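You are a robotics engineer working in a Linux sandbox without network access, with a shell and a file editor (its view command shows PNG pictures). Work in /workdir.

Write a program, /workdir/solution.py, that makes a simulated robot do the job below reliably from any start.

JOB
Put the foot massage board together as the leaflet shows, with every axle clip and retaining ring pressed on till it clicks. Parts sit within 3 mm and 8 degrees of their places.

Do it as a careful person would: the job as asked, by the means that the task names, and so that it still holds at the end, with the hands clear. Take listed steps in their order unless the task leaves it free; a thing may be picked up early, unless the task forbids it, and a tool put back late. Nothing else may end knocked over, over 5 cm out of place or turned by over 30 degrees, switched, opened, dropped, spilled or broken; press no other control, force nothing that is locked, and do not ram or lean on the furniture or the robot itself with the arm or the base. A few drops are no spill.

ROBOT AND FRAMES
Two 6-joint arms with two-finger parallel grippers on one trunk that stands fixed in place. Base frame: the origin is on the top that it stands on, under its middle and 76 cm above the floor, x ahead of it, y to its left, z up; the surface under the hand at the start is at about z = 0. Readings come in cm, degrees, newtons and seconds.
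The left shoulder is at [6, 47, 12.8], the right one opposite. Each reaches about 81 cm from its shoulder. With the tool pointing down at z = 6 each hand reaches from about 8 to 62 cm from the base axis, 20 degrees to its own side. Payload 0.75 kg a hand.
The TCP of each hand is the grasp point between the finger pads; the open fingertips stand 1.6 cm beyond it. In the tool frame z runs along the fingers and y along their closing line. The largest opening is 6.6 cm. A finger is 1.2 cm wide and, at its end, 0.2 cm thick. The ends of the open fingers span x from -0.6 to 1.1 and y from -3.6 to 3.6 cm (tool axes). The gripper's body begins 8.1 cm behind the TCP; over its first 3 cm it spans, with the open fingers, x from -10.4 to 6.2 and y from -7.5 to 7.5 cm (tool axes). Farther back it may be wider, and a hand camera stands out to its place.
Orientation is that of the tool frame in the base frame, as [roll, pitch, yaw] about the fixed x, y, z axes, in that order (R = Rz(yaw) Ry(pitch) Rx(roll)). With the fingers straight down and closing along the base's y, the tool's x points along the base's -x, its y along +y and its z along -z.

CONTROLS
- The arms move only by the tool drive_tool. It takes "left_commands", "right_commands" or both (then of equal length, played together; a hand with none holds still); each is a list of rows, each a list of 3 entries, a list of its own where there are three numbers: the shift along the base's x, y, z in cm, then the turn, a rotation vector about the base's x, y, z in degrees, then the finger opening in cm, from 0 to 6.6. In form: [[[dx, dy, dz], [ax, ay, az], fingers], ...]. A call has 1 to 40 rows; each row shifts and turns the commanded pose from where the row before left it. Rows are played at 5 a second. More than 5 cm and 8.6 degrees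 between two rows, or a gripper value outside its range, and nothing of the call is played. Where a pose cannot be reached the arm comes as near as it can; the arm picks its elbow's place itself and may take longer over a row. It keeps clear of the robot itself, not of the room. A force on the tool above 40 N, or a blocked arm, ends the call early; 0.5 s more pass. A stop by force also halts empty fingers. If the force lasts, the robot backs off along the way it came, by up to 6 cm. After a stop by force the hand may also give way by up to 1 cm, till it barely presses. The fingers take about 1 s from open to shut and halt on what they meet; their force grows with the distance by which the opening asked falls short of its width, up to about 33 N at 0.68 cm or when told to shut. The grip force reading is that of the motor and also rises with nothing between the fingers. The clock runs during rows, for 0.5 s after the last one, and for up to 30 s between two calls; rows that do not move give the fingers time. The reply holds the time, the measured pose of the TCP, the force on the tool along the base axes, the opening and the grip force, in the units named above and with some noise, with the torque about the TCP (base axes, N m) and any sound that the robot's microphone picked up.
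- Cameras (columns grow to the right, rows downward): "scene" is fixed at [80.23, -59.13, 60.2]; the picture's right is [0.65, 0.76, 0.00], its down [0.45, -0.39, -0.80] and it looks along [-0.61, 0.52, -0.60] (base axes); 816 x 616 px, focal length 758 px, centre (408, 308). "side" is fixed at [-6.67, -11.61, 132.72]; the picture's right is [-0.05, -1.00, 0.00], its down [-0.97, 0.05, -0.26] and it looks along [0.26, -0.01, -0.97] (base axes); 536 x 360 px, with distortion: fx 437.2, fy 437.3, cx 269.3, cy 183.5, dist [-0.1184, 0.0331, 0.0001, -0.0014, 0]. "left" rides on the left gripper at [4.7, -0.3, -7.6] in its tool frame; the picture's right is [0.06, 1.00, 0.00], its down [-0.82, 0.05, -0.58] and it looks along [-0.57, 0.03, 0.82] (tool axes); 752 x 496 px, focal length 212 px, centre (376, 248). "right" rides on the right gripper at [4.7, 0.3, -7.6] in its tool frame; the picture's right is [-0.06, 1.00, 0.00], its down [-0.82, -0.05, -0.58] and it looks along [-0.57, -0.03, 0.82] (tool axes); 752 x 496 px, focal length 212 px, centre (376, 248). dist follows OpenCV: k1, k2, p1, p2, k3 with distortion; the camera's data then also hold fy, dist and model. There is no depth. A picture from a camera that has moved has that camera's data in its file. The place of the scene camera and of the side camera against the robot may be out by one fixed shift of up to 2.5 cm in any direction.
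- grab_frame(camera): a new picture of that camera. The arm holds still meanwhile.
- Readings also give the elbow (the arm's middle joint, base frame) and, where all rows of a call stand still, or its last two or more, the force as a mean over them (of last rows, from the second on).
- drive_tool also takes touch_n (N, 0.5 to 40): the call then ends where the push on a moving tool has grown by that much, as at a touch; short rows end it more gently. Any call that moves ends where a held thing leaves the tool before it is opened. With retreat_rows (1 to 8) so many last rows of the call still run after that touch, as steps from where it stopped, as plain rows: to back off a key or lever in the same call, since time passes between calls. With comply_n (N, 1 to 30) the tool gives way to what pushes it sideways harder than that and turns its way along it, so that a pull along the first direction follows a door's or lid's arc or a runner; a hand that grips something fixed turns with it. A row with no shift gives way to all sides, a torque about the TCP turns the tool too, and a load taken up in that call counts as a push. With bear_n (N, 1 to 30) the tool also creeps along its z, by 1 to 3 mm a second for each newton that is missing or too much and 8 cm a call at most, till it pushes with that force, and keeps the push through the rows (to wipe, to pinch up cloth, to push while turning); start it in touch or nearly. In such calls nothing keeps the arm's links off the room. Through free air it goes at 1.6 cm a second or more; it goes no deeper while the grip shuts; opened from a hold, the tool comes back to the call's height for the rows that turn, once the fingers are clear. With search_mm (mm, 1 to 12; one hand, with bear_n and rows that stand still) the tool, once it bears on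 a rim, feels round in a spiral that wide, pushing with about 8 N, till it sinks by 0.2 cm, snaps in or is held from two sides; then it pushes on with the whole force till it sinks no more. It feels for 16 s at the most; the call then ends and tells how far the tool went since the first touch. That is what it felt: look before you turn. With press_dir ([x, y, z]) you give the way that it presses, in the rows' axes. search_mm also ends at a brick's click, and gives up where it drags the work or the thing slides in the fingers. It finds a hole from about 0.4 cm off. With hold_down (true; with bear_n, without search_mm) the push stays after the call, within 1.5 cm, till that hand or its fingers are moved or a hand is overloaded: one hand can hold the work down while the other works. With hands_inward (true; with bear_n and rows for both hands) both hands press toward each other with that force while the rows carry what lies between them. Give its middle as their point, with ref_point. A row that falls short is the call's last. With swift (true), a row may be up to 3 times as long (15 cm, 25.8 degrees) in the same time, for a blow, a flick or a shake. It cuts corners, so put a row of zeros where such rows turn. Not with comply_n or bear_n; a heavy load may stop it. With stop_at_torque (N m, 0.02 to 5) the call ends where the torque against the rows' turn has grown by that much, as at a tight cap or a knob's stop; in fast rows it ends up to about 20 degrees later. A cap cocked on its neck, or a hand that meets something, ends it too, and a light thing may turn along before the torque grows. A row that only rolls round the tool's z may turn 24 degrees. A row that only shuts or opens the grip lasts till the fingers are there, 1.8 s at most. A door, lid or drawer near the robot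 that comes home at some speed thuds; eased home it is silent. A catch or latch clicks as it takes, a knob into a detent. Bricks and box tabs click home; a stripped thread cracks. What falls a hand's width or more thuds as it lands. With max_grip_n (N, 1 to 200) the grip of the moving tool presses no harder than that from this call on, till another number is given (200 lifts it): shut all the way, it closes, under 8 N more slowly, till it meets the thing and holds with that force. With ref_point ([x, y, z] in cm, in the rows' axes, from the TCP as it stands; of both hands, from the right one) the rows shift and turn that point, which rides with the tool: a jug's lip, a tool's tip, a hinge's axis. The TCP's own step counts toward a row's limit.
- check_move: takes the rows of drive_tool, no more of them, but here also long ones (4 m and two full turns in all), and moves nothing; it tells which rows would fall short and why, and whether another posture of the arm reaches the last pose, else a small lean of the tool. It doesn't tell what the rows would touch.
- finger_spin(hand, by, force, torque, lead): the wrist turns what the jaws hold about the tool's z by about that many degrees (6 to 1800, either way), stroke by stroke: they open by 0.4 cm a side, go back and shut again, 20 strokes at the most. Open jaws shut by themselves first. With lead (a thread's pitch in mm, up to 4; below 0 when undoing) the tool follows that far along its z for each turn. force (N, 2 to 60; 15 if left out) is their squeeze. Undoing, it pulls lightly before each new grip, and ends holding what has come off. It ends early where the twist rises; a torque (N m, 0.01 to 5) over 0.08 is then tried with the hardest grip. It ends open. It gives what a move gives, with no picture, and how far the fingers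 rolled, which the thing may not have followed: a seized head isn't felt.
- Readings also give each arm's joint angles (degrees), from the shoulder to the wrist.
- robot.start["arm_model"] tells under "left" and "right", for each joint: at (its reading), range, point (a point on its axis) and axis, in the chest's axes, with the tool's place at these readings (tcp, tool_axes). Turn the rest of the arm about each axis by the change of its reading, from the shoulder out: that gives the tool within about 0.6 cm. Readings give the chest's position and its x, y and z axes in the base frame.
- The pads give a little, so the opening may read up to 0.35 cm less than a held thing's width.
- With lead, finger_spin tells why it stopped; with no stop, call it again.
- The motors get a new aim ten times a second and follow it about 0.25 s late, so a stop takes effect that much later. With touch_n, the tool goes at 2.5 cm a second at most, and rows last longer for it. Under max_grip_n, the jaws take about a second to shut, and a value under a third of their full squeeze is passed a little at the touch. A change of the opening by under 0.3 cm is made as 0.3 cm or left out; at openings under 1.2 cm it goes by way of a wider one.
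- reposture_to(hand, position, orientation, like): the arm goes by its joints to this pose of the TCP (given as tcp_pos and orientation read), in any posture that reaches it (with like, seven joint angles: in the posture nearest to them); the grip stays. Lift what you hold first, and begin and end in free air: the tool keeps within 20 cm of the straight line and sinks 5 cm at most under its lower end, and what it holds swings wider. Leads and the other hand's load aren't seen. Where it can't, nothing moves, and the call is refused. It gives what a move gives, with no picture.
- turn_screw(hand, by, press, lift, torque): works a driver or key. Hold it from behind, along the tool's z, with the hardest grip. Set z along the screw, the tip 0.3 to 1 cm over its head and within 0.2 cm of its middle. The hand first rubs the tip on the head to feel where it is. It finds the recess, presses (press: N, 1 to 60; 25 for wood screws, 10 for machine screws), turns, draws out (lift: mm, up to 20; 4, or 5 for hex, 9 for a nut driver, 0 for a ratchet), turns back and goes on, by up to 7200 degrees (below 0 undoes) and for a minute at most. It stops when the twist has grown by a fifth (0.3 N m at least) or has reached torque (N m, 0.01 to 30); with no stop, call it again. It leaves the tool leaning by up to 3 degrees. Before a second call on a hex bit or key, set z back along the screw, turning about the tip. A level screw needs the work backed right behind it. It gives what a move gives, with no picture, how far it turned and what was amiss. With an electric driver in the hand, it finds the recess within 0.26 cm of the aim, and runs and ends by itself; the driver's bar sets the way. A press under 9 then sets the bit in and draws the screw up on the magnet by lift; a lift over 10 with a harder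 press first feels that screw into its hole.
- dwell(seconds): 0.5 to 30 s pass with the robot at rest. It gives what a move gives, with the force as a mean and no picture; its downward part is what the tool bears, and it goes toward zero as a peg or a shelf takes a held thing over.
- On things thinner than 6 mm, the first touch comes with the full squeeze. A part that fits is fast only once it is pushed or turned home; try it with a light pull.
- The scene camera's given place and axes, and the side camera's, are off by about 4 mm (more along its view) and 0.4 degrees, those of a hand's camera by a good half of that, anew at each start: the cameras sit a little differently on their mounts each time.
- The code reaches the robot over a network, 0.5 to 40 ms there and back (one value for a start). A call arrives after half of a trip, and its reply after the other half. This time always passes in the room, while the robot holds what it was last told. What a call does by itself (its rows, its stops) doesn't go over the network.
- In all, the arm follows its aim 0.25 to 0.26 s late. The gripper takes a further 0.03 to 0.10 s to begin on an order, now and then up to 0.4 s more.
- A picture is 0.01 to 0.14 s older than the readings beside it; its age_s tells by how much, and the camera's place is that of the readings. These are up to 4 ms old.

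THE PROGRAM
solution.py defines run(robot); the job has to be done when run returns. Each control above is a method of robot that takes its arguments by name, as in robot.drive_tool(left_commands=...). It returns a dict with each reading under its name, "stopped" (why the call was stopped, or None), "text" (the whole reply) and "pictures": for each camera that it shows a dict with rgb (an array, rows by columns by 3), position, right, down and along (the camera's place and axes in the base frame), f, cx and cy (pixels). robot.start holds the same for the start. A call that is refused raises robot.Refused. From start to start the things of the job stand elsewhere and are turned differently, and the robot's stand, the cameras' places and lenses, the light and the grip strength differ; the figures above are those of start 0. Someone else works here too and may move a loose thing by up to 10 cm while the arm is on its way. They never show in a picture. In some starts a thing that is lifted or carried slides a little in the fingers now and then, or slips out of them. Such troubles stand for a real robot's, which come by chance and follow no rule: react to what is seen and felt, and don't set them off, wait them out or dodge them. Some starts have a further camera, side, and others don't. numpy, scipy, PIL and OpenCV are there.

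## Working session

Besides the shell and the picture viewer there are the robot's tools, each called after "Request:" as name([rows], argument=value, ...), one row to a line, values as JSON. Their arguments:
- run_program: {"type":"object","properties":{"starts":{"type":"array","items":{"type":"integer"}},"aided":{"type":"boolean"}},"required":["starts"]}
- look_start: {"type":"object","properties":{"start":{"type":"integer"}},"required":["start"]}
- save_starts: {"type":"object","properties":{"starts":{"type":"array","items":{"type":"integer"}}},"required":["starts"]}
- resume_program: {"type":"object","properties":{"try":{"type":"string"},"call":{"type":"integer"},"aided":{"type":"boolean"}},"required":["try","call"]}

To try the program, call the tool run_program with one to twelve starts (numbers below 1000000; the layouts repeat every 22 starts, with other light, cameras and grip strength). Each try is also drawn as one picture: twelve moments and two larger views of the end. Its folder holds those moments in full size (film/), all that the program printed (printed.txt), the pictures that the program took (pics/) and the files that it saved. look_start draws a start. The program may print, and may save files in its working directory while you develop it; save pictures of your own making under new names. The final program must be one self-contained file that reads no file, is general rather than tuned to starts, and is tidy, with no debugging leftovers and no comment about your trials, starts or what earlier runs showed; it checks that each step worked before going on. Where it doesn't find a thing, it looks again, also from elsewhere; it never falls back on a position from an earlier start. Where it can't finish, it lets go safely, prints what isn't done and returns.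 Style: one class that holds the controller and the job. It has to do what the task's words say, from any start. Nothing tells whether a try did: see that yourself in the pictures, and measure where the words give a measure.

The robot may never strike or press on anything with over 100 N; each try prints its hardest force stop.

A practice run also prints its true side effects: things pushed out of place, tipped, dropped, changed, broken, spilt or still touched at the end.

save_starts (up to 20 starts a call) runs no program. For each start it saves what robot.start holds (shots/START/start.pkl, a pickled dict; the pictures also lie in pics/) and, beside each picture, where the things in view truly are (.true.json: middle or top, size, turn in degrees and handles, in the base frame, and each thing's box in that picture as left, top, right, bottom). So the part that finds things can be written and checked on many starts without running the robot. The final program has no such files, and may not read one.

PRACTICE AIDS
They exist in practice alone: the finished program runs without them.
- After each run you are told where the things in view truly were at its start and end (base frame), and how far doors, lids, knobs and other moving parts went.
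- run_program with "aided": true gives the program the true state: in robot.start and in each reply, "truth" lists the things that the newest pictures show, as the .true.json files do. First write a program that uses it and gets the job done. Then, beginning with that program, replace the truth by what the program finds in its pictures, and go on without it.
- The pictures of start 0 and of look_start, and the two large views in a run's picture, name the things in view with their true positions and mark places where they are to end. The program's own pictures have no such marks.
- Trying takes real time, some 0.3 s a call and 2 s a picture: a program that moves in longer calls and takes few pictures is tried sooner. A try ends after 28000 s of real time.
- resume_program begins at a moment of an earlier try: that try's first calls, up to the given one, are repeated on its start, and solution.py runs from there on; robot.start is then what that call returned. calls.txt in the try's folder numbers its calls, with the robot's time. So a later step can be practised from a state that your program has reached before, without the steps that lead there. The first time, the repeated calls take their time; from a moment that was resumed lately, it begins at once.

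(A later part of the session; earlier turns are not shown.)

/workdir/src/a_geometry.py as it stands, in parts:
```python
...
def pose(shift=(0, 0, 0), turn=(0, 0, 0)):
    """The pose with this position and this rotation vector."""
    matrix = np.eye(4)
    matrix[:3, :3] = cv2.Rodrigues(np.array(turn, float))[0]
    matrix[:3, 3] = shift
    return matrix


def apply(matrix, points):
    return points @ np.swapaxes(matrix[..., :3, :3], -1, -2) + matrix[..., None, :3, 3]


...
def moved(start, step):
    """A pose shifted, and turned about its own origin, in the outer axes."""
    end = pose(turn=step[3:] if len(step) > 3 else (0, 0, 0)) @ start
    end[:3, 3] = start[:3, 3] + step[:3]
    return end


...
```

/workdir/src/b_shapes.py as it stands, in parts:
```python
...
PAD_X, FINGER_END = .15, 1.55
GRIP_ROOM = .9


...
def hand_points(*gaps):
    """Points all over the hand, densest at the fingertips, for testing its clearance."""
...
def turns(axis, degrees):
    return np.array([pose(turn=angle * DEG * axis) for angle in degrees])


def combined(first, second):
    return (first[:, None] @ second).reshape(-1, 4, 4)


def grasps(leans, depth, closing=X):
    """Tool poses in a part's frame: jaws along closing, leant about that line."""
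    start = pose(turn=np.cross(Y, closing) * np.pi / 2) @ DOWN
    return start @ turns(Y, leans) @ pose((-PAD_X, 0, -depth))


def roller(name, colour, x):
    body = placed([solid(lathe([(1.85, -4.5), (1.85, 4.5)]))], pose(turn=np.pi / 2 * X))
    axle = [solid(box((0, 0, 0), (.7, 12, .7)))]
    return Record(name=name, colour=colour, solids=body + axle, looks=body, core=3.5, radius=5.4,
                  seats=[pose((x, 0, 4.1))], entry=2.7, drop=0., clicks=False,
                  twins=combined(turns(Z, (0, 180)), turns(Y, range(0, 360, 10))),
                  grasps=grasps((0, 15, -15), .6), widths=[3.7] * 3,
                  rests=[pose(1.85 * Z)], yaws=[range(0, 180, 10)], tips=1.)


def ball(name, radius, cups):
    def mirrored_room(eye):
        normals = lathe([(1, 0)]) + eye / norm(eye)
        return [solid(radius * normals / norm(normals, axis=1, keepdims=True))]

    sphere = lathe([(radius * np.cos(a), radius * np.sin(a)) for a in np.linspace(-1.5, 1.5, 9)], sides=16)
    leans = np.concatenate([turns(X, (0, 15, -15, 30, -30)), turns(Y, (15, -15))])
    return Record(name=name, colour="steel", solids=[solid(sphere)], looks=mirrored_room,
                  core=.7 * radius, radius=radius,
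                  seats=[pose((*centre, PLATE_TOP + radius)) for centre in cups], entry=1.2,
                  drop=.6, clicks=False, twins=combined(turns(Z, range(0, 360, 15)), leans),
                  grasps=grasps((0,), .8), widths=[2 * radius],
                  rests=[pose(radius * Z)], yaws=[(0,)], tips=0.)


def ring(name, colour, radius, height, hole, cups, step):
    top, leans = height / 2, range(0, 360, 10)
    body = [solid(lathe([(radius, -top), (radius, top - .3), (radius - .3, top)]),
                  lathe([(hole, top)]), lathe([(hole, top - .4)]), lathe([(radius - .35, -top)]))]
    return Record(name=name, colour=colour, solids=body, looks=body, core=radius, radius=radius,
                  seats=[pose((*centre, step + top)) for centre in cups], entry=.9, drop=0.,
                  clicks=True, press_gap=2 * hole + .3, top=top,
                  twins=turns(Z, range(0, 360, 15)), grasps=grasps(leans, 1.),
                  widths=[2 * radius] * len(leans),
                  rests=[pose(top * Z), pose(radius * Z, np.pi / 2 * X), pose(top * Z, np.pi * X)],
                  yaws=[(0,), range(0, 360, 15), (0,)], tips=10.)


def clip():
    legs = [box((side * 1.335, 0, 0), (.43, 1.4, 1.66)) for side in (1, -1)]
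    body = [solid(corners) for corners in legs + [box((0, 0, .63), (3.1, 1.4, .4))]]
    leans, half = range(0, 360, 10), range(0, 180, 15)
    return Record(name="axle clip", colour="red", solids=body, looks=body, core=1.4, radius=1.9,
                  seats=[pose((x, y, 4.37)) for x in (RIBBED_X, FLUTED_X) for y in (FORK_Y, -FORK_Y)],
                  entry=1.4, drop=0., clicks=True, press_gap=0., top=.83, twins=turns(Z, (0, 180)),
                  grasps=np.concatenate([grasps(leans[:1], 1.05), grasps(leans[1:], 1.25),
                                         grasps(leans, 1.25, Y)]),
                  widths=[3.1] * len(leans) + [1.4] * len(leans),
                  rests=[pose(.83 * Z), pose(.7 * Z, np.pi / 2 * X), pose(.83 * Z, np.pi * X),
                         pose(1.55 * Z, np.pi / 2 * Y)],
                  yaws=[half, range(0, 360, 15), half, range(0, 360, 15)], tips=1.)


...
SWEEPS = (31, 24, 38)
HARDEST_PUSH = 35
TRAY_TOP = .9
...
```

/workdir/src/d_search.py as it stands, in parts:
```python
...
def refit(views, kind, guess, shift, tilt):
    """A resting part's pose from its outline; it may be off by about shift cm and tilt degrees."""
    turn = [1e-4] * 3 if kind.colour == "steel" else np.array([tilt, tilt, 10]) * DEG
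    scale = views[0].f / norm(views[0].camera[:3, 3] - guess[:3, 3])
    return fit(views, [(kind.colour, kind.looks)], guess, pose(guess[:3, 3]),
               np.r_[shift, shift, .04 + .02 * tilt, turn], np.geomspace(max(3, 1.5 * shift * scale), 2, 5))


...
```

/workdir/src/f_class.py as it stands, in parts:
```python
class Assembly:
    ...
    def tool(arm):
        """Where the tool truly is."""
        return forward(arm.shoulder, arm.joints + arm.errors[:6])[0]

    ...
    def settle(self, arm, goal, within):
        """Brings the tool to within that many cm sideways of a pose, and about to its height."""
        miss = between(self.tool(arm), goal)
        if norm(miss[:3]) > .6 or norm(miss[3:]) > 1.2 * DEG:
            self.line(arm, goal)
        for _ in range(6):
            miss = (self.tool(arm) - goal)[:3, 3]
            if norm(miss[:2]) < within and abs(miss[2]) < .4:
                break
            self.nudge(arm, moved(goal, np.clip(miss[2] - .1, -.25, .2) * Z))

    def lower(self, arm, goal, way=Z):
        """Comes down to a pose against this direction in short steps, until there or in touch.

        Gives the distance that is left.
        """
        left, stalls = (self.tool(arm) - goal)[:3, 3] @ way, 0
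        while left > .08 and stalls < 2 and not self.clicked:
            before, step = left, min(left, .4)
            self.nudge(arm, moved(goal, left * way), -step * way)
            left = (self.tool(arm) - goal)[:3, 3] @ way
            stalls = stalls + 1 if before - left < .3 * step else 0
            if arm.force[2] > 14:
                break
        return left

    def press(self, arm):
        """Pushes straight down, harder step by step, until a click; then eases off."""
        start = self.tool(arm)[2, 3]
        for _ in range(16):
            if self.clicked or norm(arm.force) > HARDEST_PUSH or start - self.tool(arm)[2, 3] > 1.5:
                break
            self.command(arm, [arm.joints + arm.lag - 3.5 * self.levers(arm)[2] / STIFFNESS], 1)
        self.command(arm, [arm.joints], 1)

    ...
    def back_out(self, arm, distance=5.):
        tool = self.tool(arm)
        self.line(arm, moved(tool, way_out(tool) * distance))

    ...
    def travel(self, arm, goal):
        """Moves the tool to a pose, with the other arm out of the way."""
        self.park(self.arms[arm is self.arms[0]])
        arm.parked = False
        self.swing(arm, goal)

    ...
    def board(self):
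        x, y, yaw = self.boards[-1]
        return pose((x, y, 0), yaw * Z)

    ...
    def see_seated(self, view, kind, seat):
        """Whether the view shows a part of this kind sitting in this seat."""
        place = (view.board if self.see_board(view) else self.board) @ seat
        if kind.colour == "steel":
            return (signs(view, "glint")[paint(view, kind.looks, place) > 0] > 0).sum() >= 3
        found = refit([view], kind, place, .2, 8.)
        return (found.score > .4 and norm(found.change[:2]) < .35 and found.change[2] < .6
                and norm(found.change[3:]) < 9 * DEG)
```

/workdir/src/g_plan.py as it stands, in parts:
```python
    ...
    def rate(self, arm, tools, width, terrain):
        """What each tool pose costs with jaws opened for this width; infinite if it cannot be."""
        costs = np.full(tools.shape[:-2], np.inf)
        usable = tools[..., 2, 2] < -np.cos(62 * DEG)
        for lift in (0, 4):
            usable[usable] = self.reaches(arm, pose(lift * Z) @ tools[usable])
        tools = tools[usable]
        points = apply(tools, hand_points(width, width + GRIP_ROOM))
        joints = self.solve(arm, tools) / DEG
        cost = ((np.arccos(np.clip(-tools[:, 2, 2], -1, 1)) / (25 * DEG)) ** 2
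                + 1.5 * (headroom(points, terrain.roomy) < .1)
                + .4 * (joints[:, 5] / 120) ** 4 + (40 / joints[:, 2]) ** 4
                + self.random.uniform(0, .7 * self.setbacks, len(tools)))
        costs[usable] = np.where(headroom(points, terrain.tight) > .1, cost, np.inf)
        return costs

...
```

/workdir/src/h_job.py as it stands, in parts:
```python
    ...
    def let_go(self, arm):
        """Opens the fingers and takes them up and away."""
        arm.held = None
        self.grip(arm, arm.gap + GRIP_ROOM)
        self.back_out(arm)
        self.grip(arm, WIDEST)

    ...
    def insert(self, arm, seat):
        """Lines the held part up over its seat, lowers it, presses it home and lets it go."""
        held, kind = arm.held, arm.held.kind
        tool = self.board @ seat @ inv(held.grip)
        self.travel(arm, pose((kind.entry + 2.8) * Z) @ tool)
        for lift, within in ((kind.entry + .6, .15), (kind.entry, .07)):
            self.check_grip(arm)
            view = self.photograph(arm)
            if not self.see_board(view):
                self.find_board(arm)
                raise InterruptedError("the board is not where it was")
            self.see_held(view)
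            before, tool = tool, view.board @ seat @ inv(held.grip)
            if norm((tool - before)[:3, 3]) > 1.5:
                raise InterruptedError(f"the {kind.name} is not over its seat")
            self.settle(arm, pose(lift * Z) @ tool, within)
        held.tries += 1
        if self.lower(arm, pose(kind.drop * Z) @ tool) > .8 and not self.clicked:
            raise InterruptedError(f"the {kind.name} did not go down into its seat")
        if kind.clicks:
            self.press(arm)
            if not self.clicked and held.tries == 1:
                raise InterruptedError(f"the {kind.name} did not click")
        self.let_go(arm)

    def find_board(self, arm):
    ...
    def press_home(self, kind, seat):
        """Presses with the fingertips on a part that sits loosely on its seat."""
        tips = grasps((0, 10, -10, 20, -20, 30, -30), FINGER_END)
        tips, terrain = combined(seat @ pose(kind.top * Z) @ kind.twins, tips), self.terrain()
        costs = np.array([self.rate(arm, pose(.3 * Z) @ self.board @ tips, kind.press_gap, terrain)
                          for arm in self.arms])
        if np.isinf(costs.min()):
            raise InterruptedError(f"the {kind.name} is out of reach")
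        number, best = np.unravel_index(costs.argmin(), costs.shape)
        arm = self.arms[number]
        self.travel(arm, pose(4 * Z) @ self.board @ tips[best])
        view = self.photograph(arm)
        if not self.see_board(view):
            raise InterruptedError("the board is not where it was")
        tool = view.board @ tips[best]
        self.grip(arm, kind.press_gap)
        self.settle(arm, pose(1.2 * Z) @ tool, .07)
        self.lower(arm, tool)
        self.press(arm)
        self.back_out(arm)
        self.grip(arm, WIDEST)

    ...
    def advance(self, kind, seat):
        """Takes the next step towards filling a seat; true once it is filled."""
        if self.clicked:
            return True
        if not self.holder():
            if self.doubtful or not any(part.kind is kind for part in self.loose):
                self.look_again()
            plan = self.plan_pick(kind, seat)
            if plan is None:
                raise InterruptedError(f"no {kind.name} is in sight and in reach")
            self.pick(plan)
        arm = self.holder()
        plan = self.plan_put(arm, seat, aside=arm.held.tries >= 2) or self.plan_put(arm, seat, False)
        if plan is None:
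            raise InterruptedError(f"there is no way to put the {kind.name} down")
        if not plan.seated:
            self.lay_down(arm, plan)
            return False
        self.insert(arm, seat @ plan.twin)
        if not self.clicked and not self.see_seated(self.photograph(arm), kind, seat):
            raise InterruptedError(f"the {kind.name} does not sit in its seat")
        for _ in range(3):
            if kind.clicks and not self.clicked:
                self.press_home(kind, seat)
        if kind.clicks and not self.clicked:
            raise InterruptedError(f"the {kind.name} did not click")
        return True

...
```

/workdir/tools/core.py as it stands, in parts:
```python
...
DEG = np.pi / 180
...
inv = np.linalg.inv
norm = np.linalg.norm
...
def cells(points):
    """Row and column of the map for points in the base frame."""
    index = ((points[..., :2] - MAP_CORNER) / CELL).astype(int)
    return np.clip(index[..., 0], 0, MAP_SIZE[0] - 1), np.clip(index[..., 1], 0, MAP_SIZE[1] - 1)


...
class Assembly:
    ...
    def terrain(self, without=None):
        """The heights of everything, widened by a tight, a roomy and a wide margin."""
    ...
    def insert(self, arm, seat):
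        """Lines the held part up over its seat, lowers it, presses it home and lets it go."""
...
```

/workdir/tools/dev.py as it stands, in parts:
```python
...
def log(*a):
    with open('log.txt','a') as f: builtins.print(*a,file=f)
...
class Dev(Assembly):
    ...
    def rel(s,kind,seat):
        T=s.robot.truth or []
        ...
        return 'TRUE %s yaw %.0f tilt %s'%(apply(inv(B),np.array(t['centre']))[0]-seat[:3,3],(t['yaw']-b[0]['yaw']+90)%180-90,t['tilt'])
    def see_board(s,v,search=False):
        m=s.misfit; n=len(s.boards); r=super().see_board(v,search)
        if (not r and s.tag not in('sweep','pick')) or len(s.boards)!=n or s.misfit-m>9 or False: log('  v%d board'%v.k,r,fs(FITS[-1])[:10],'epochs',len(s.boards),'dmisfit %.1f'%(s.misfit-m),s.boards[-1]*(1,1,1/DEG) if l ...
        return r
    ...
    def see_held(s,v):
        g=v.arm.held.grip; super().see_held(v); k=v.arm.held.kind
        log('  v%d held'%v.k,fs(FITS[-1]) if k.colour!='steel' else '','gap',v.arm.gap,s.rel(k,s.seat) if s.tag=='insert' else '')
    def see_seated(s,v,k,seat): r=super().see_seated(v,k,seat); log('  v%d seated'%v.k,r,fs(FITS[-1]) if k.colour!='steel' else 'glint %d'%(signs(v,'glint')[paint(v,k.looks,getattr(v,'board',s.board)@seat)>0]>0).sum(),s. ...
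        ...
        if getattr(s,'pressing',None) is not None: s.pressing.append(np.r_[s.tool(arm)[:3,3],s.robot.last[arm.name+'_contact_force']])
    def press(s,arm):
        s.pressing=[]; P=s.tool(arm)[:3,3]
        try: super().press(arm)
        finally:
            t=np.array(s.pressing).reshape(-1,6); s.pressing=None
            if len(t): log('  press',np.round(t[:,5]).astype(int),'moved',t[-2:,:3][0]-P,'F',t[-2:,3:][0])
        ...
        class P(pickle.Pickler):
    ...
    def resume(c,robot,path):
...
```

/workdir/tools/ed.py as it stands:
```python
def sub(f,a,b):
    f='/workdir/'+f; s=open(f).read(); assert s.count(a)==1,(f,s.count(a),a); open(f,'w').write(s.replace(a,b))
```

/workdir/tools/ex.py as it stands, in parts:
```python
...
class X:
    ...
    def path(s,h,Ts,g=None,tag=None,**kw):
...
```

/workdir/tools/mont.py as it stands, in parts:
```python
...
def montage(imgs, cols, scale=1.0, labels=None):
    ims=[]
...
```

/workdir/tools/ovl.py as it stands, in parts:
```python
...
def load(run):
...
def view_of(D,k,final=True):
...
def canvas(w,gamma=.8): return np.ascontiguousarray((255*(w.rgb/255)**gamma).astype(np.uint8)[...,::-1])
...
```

```bash
cd /workdir && sed -n '/^52[3-9] /p;/^53[0-9] /p;/^540 /p' runs/017_start8/trace.txt | cut -c1-190; cat > /tmp/d5.py <<'E'
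import sys,os; sys.path.insert(0,'/workdir/tools'); os.chdir('/tmp')
from ovl import *
D=load('017_start8'); s=Dev.resume(None,'/workdir/runs/017_start8/ck_2_3.pkl'); t=s.terrain()
v=D['views'][108]; T=v['tool']; print(T); print(inv(s.board)@T)
H=hand_points(2.96); P=apply(T,H); c=P[:,2]-t.tight[cells(P)]
for i in np.argsort(c)[:6]: print(H[i],P[i],c[i])
cv2.imwrite('/tmp/a.png',montage([canvas(view_of(D,i,False)) for i in (107,108)],2))
E
python /tmp/d5.py
```

```text
523 r rows 3 sum [0.13 0.08 0.63] [2.44 1.76 0.1 ] 0.0 pos [24.3, -8.67, 6.78] F [-3.1, 6.5, 2.4] q [88.5, 24.1, 0.0, 110.0, -66.5, 70.4, -51.9] gap 2.96
524 r rows 3 sum [ 0.04 -0.28 -1.63] [-2.41  0.07 -0.07] 0.0 pos [24.31, -8.67, 6.78] F [-4.1, -8.5, 15.8] q [88.5, 24.2, 0.0, 110.1, -66.8, 70.5, -52.1] gap 2.96
525 r rows 2 sum [ 0.03 -0.08 -0.32] [-0.49  0.01 -0.05] 0.0 pos [24.33, -8.66, 6.77] F [-6.3, -5.1, 19.1] q [88.6, 24.4, 0.0, 110.1, -67.2, 70.7, -52.1] gap 2.96
526 r rows 2 sum [ 0.02 -0.14 -0.34] [-0.57  0.02 -0.03] 0.0 pos [24.36, -8.66, 6.75] F [-4.7, -9.5, 22.8] q [88.6, 24.6, 0.0, 110.1, -67.5, 70.9, -52.1] gap 2.96
527 r rows 2 sum [-0.01 -0.1  -0.29] [-0.48  0.01  0.01] 0.0 pos [24.38, -8.65, 6.75] F [-5.8, -12.9, 25.1] q [88.6, 24.7, 0.0, 110.1, -67.7, 71.0, -52.0] gap 2.96
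528 r rows 2 sum [-0.22 -0.02 -0.29] [-0.49  0.01  0.32] 0.0 pos [24.4, -8.65, 6.74] F [-3.9, -13.4, 28.5] q [88.6, 24.8, 0.0, 110.1, -67.8, 71.1, -52.0] gap 2.96
529 r rows 2 sum [-0.05 -0.11 -0.28] [-0.49  0.01  0.07] 0.0 pos [24.41, -8.65, 6.74] F [-2.5, -10.9, 29.4] q [88.7, 24.9, 0.0, 110.1, -67.9, 71.2, -52.0] gap 2.96
530 r rows 2 sum [-0.02 -0.03 -0.33] [ 0.04 -0.22  0.27] 0.0 pos [24.42, -8.64, 6.72] F [-4.9, -8.8, 33.3] q [88.7, 25.0, 0.0, 110.2, -68.4, 71.2, -51.5] gap 2.96
531 r rows 5 sum [0 0 0] [0 0 0] 0.0 pos [24.46, -8.61, 6.72] F [-4.5, -8.6, 33.6] q [88.7, 25.0, 0.0, 110.3, -68.6, 71.2, -51.5] gap 2.96
532 r rows 7 sum [0.01 0.27 5.65] [ 2.12 -0.09 -0.36] 0.0 pos [24.1, -9.34, 7.91] F [1.5, -1.0, -6.8] q [88.7, 22.5, 0.0, 110.1, -65.0, 72.4, -57.1] gap 2.96
533 r rows 19 sum [ 0.44  0.11 -0.59] [ 0.49  0.69 -0.01] 0.0 pos [24.47, -8.77, 8.94] F [-0.4, 2.9, 4.2] q [88.0, 21.2, 0.0, 109.1, -64.7, 71.5, -57.3] gap 2.96
535 r rows 4 sum [-0.44  0.18 -2.16] [ 0.78 -1.92  0.64] 0.0 pos [24.23, -8.65, 6.79] F [0.5, 2.7, 3.8] q [88.8, 24.5, 0.0, 110.2, -67.4, 70.9, -51.5] gap 2.96
537 r rows 3 sum [0.17 0.02 0.63] [2.77 1.91 0.36] 0.0 pos [24.26, -8.84, 6.63] F [-2.5, 7.4, 1.0] q [88.4, 23.3, 0.0, 111.6, -67.4, 68.8, -50.8] gap 2.96
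538 r rows 3 sum [ 0.12  0.34 -1.17] [-1.21  0.04 -0.16] 0.0 pos [24.28, -8.84, 6.6] F [-6.7, -19.7, 13.3] q [88.3, 23.4, 0.0, 111.4, -67.2, 68.8, -50.9] gap 2.96
539 r rows 2 sum [ 0.09  0.08 -0.16] [-0.11  0.   -0.13] 0.0 pos [24.37, -8.82, 6.59] F [-7.9, -23.0, 15.2] q [88.3, 23.8, 0.0, 110.9, -67.0, 69.5, -51.4] gap 2.96
540 r rows 2 sum [-0.    0.06 -0.4 ] [ 0.05 -0.03  0.01] 0.0 pos [24.39, -8.82, 6.58] F [-9.9, -24.4, 21.0] q [88.2, 23.9, 0.0, 110.8, -66.9, 69.5, -51.6] gap 2.96
[[ 0.48 -0.03  0.87 23.92]
 [-0.02 -1.   -0.02 -8.22]
 [ 0.88 -0.01 -0.48  6.87]
 [ 0.    0.    0.    1.  ]]
[[ 0.01  1.    0.   -3.44]
 [ 0.48 -0.    0.88 -6.51]
 [ 0.88 -0.01 -0.48  6.87]
 [ 0.    0.    0.    1.  ]]
[-10.9   3.   -9.7] [ 10.08 -10.81   2.01] 2.0055291856180455
[-10.9   1.   -9.7] [10.14 -8.81  2.02] 2.019054251486234
[-10.9  -1.   -9.7] [10.19 -6.82  2.03] 2.0325793173544247
[-10.9  -3.   -9.7] [10.24 -4.82  2.05] 2.0461043832226133
[-10.9   3.  -11.5] [  8.51 -10.78   2.88] 2.8761864776667228
[-10.9   1.  -11.5] [ 8.56 -8.78  2.89] 2.8897115435349114
```

View /tmp/a.png

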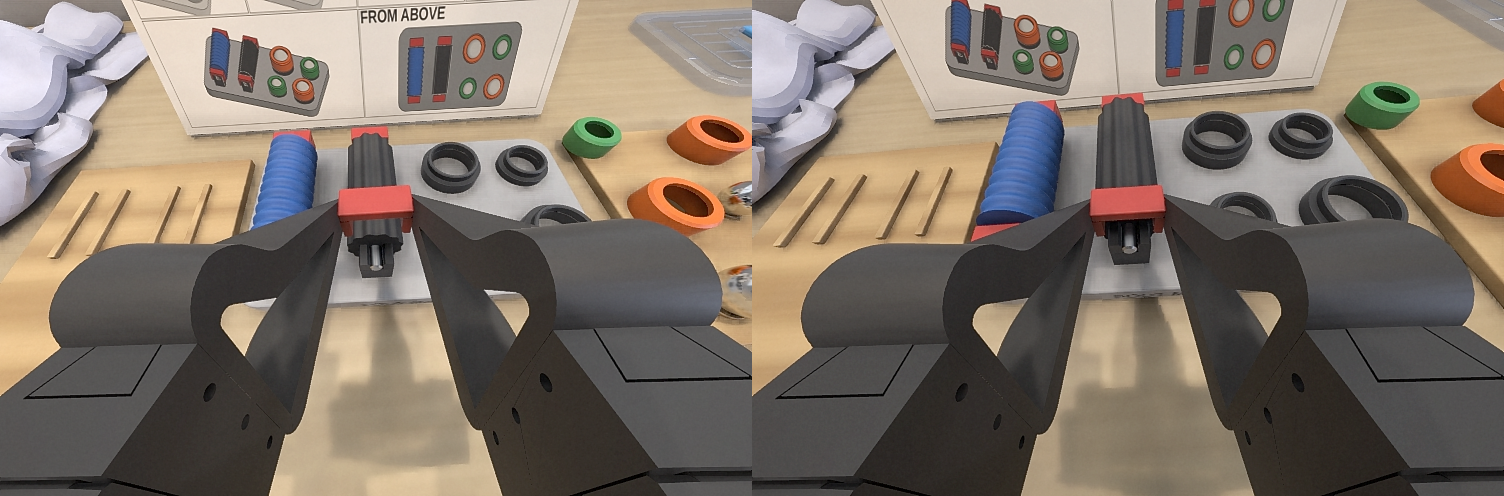

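```bash
cd /workdir && python - <<'E'
import sys; sys.path.insert(0,'tools')
from ed import sub
sub('src/b_shapes.py','''entry=2.7, drop=0., clicks=False,''','''entry=2.7, slant=0., drop=0., clicks=False,''')
sub('src/b_shapes.py','''                  drop=.6, clicks=False,''','''                  slant=0., drop=.6, clicks=False,''')
sub('src/b_shapes.py','''entry=.9, drop=0.,
                  clicks=True, press_gap=2 * hole + .3, top=top,''','''entry=.9, slant=0.,
                  drop=0., clicks=True, press_gap=2 * hole + .3,
                  presses=pose(top * Z) @ grasps(PRESS_LEANS, FINGER_END),''')
sub('src/b_shapes.py','''                  entry=1.4, drop=0., clicks=True, press_gap=0., top=.83, twins=turns(Z, (0, 180)),''','''                  entry=1.4, slant=.17, drop=0., clicks=True, press_gap=0., twins=turns(Z, (0, 180)),
                  presses=combined(pose(.83 * Z) @ turns(X, PRESS_LEANS), grasps(PRESS_LEANS, FINGER_END, Y)),''')
sub('src/b_shapes.py','GRIP_ROOM = .9','GRIP_ROOM = .9\nPRESS_LEANS = (0, 10, -10, 20, -20, 30, -30)')
sub('src/b_shapes.py','HARDEST_PUSH = 35','PUSH_IN_GRIP, PUSH_WITH_TIPS = 28, 36')
sub('src/g_plan.py','np.cos(62 * DEG)','np.cos(53 * DEG)')
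sub('src/f_class.py','''    def press(self, arm):
        """Pushes straight down, harder step by step, until a click; then eases off."""
        start = self.tool(arm)[2, 3]
        for _ in range(16):
            if self.clicked or norm(arm.force) > HARDEST_PUSH or start - self.tool(arm)[2, 3] > 1.5:
                break
''','''    def press(self, arm, hardest):
        """Pushes straight down, harder step by step, until a click; then eases off."""
        start = self.tool(arm)[2, 3]
        for _ in range(18):
            if self.clicked or arm.force[2] > hardest or start - self.tool(arm)[2, 3] > 1.5:
                break
''')
sub('src/f_class.py','''            if norm(miss[:2]) < within and abs(miss[2]) < .4:
                break
''','''            if arm.force[2] > TOUCH:
                raise InterruptedError("the hand met something on its way down")
            if norm(miss[:2]) < within and abs(miss[2]) < .4:
                break
''')
sub('src/f_class.py','if arm.force[2] > 14:','if arm.force[2] > TOUCH:')
sub('src/b_shapes.py','PUSH_IN_GRIP, PUSH_WITH_TIPS = 28, 36','TOUCH, PUSH_IN_GRIP, PUSH_WITH_TIPS = 14, 28, 36')
sub('src/f_class.py','''        found = refit([view], kind, place, .2, 8.)
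        return (found.score > .4 and norm(found.change[:2]) < .35 and found.change[2] < .6
                and norm(found.change[3:]) < 9 * DEG)
''','''        found = refit([view], kind, place, .2, 3.)
        return found.score > .4 and norm(found.change[:3]) < .4 and norm(found.change[3:5]) < 8 * DEG
''')
sub('src/h_job.py','''        tool = self.board @ seat @ inv(held.grip)
        self.travel(arm, pose((kind.entry + 2.8) * Z) @ tool)''','''        tool = self.board @ seat @ inv(held.grip)
        way = Z + kind.slant * np.sign(seat[1, 3]) * self.board[:3, 1]
        self.travel(arm, moved(tool, (kind.entry + 2.8) * way))''')
sub('src/h_job.py','''            self.settle(arm, pose(lift * Z) @ tool, within)
        held.tries += 1
        if self.lower(arm, pose(kind.drop * Z) @ tool) > .8 and not self.clicked:
            raise InterruptedError(f"the {kind.name} did not go down into its seat")
        if kind.clicks:
            self.press(arm)
            if not self.clicked and held.tries == 1:
                raise InterruptedError(f"the {kind.name} did not click")
        self.let_go(arm)
''','''            self.settle(arm, moved(tool, lift * way), within)
        if self.lower(arm, moved(tool, kind.drop * Z), way / norm(way)) > .6 and not self.clicked:
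            raise InterruptedError(f"the {kind.name} did not go down into its seat")
        if kind.clicks:
            self.press(arm, PUSH_IN_GRIP)
        self.let_go(arm)
''')
sub('src/h_job.py','''        held, kind = arm.held, arm.held.kind
''','''        held, kind = arm.held, arm.held.kind
        held.tries += 1
''')
sub('src/h_job.py','aside=arm.held.tries >= 2','aside=arm.held.tries >= 3')
sub('src/h_job.py','''        tips = grasps((0, 10, -10, 20, -20, 30, -30), FINGER_END)
        tips, terrain = combined(seat @ pose(kind.top * Z) @ kind.twins, tips), self.terrain()
''','''        tips, terrain = combined(seat @ kind.twins, kind.presses), self.terrain()
''')
sub('src/h_job.py','''        self.press(arm)
        self.back_out(arm)''','''        self.press(arm, PUSH_WITH_TIPS)
        self.back_out(arm)''')
sub('tools/dev.py','def press(s,arm):','def press(s,arm,h):')
sub('tools/dev.py','try: super().press(arm)','try: super().press(arm,h)')
sub('tools/dev.py',"""        s.pressing=[]; P=""","""        if s.robot.truth and arm.held and arm.held.kind.colour=='red' and not s.clicked:
            s.robot.grab_frame(camera=arm.name); s.views.append(dict(s.views[-1],tag='extra')); log('  bottom',s.rel(arm.held.kind,s.seat),s.err(s.tool(arm),s.lastboard,arm.held))
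        s.pressing=[]; P=""")
sub('tools/dev.py',"""s.rel(k,s.seat) if s.tag=='insert' else '')""","""(s.rel(k,s.seat)+s.err(v.tool,v.board,v.arm.held)) if s.tag=='insert' else '')
        if s.tag=='insert': s.lastboard=v.board""")
sub('tools/dev.py',"""    def see_board(s,v""","""    def err(s,tool,board,held):
        T=s.robot.truth or []; kind=held.kind
        b=[t for t in T if t['name']=='massage board']; c=[t for t in T if t['name']==kind.name]
        if not b or not c: return ''
        B=pose((*b[0]['centre'][:2],0),b[0]['yaw']*DEG*Z); E=inv(board)@tool; est=(E@held.grip)[:3,3]
        d=min((apply(inv(B),np.array(t['centre']))[0]-est for t in c),key=norm)
        return ' ERR %s %s'%(kind.colour,E[:3,:3].T@d)
    def see_board(s,v""")
E
./build.sh && cp devsol.py solution.py; python - <<'E'
import json,glob
for s in range(22):
    try: T=json.load(open(glob.glob(f'/workdir/shots/{s}/pics/*scene.true.json')[0]))
    except Exception as e: print(s,'-'); continue
    T=T if isinstance(T,list) else T.get('things',T)
    b=[t for t in T if t['name']=='massage board']
    print(s,b and (b[0]['centre'][:2],b[0]['yaw']),'clips',[(t['tilt']) for t in T if 'clip' in t['name']],'rings',[t['tilt'] for t in T if 'ring' in t['name']],'minR %.1f'%min([((t['centre'][0]-6)**2+(t['centre'][1]+47)**2)**.5 for t in T if 'ball' in t['name'] or 'ring' in t['name']]+[99]))
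print([t for t in T if 'clip' in t['name']][0])
E
```

```text
0 ([33.9, -12.8], -87.0) clips [0, 0, 0, 0] rings [0, 0, 0, 0] minR 20.1
1 ([26.6, -13.2], 88.0) clips [0, 0, 0, 0] rings [0, 0, 0, 0] minR 15.1
2 ([30.3, -18.5], -95.0) clips [0, 0, 0, 0] rings [0, 0, 0, 0] minR 15.3
3 ([29.0, 2.7], -174.0) clips [0, 0, 0, 0] rings [0, 12, 0, 0] minR 23.2
4 ([26.1, -21.2], -179.0) clips [90, 0, 0, 0] rings [0, 0, 0, 0] minR 15.3
5 ([33.5, -18.8], -92.0) clips [0, 90, 0, 0] rings [0, 0, 0, 0] minR 18.5
6 ([29.7, -13.1], -91.0) clips [0, 0, 0, 0] rings [0, 0, 0, 0] minR 14.6
7 ([21.8, -17.5], -2.0) clips [90, 0, 0, 0] rings [0, 0, 0, 0] minR 15.1
8 ([30.3, -12.0], -92.0) clips [0, 0, 0, 90] rings [0, 0, 0, 0] minR 15.1
9 ([29.4, -15.6], -164.0) clips [0, 0, 0, 0] rings [0, 0, 0, 0] minR 20.1
10 ([30.0, -3.2], 95.0) clips [0, 0, 0, 90] rings [0, 0, 0, 0] minR 23.2
11 ([30.7, -13.8], -89.0) clips [0, 0, 90, 0] rings [0, 0, 0, 0] minR 15.1
12 ([27.5, -13.0], -90.0) clips [0, 90, 0, 90] rings [0, 12, 0, 0] minR 15.1
13 ([27.5, -11.8], 16.0) clips [0, 0, 90, 0] rings [0, 0, 0, 0] minR 21.1
14 ([30.3, -9.8], 179.0) clips [0, 0, 0, 0] rings [0, 15, 0, 0] minR 21.1
15 ([31.6, -12.0], -90.0) clips [90, 0, 0, 0] rings [0, 0, 0, 0] minR 19.4
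16 -
17 ([27.5, -9.0], 159.0) clips [0, 90, 0, 0] rings [0, 0, 0, 0] minR 21.1
18 ([22.2, -10.2], -174.0) clips [90, 0, 0, 0] rings [0, 0, 0, 0] minR 15.1
19 ([27.1, -11.8], -179.0) clips [0, 0, 90, 90] rings [0, 16, 22, 0] minR 20.1
20 ([21.5, -19.5], 16.0) clips [0, 90, 0, 0] rings [0, 0, 0, 0] minR 15.3
21 ([24.2, -11.0], 165.0) clips [0, 0, 0, 0] rings [0, 15, 0, 0] minR 15.1
{'name': 'axle clip', 'centre': [21.5, 19.6, 1.8], 'size': [3.1, 1.4, 1.7], 'yaw': 0.0, 'tilt': 0, 'foot_top_z': [0.9, 2.6], 'box': [363, 459, 385, 484]}
```

```bash
cd /workdir && ls && wc -l src/*.py && cat build.sh br.sh sh.sh devsol.py
```

```text
br.sh
build.sh
devsol.py
pics
runs
sh.sh
shots
solution.py
src
start0
tools
versions
view
  120 src/a_geometry.py
  168 src/b_shapes.py
  166 src/c_vision.py
  127 src/d_search.py
   67 src/e_terrain.py
  438 src/f_class.py
  100 src/g_plan.py
  194 src/h_job.py
 1380 total
#!/bin/sh
cd /workdir && cat src/*.py > tools/core.py && python -c "import sys; sys.path.insert(0,'tools'); import core"
#!/bin/sh
# troubles only
for r in "$@"; do d=$(ls -d /workdir/runs/$r* | tail -1); echo "=== $d"; grep "!!\|END\|^stock\|out of reach\|stopped\|lay \|press_home\|Error\|dev limit\|seated False\|thud" $d/log.txt | cut -c1-150 | head -${N:-25}; done
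#!/bin/sh
# short view of a log
for r in "$@"; do d=$(ls -d /workdir/runs/$r* | tail -1); echo "=== $d"; grep -v "^    0\.\|^   ck" $d/log.txt | cut -c1-170; done
import sys; sys.path.insert(0,'/workdir/tools')
from dev import run
```

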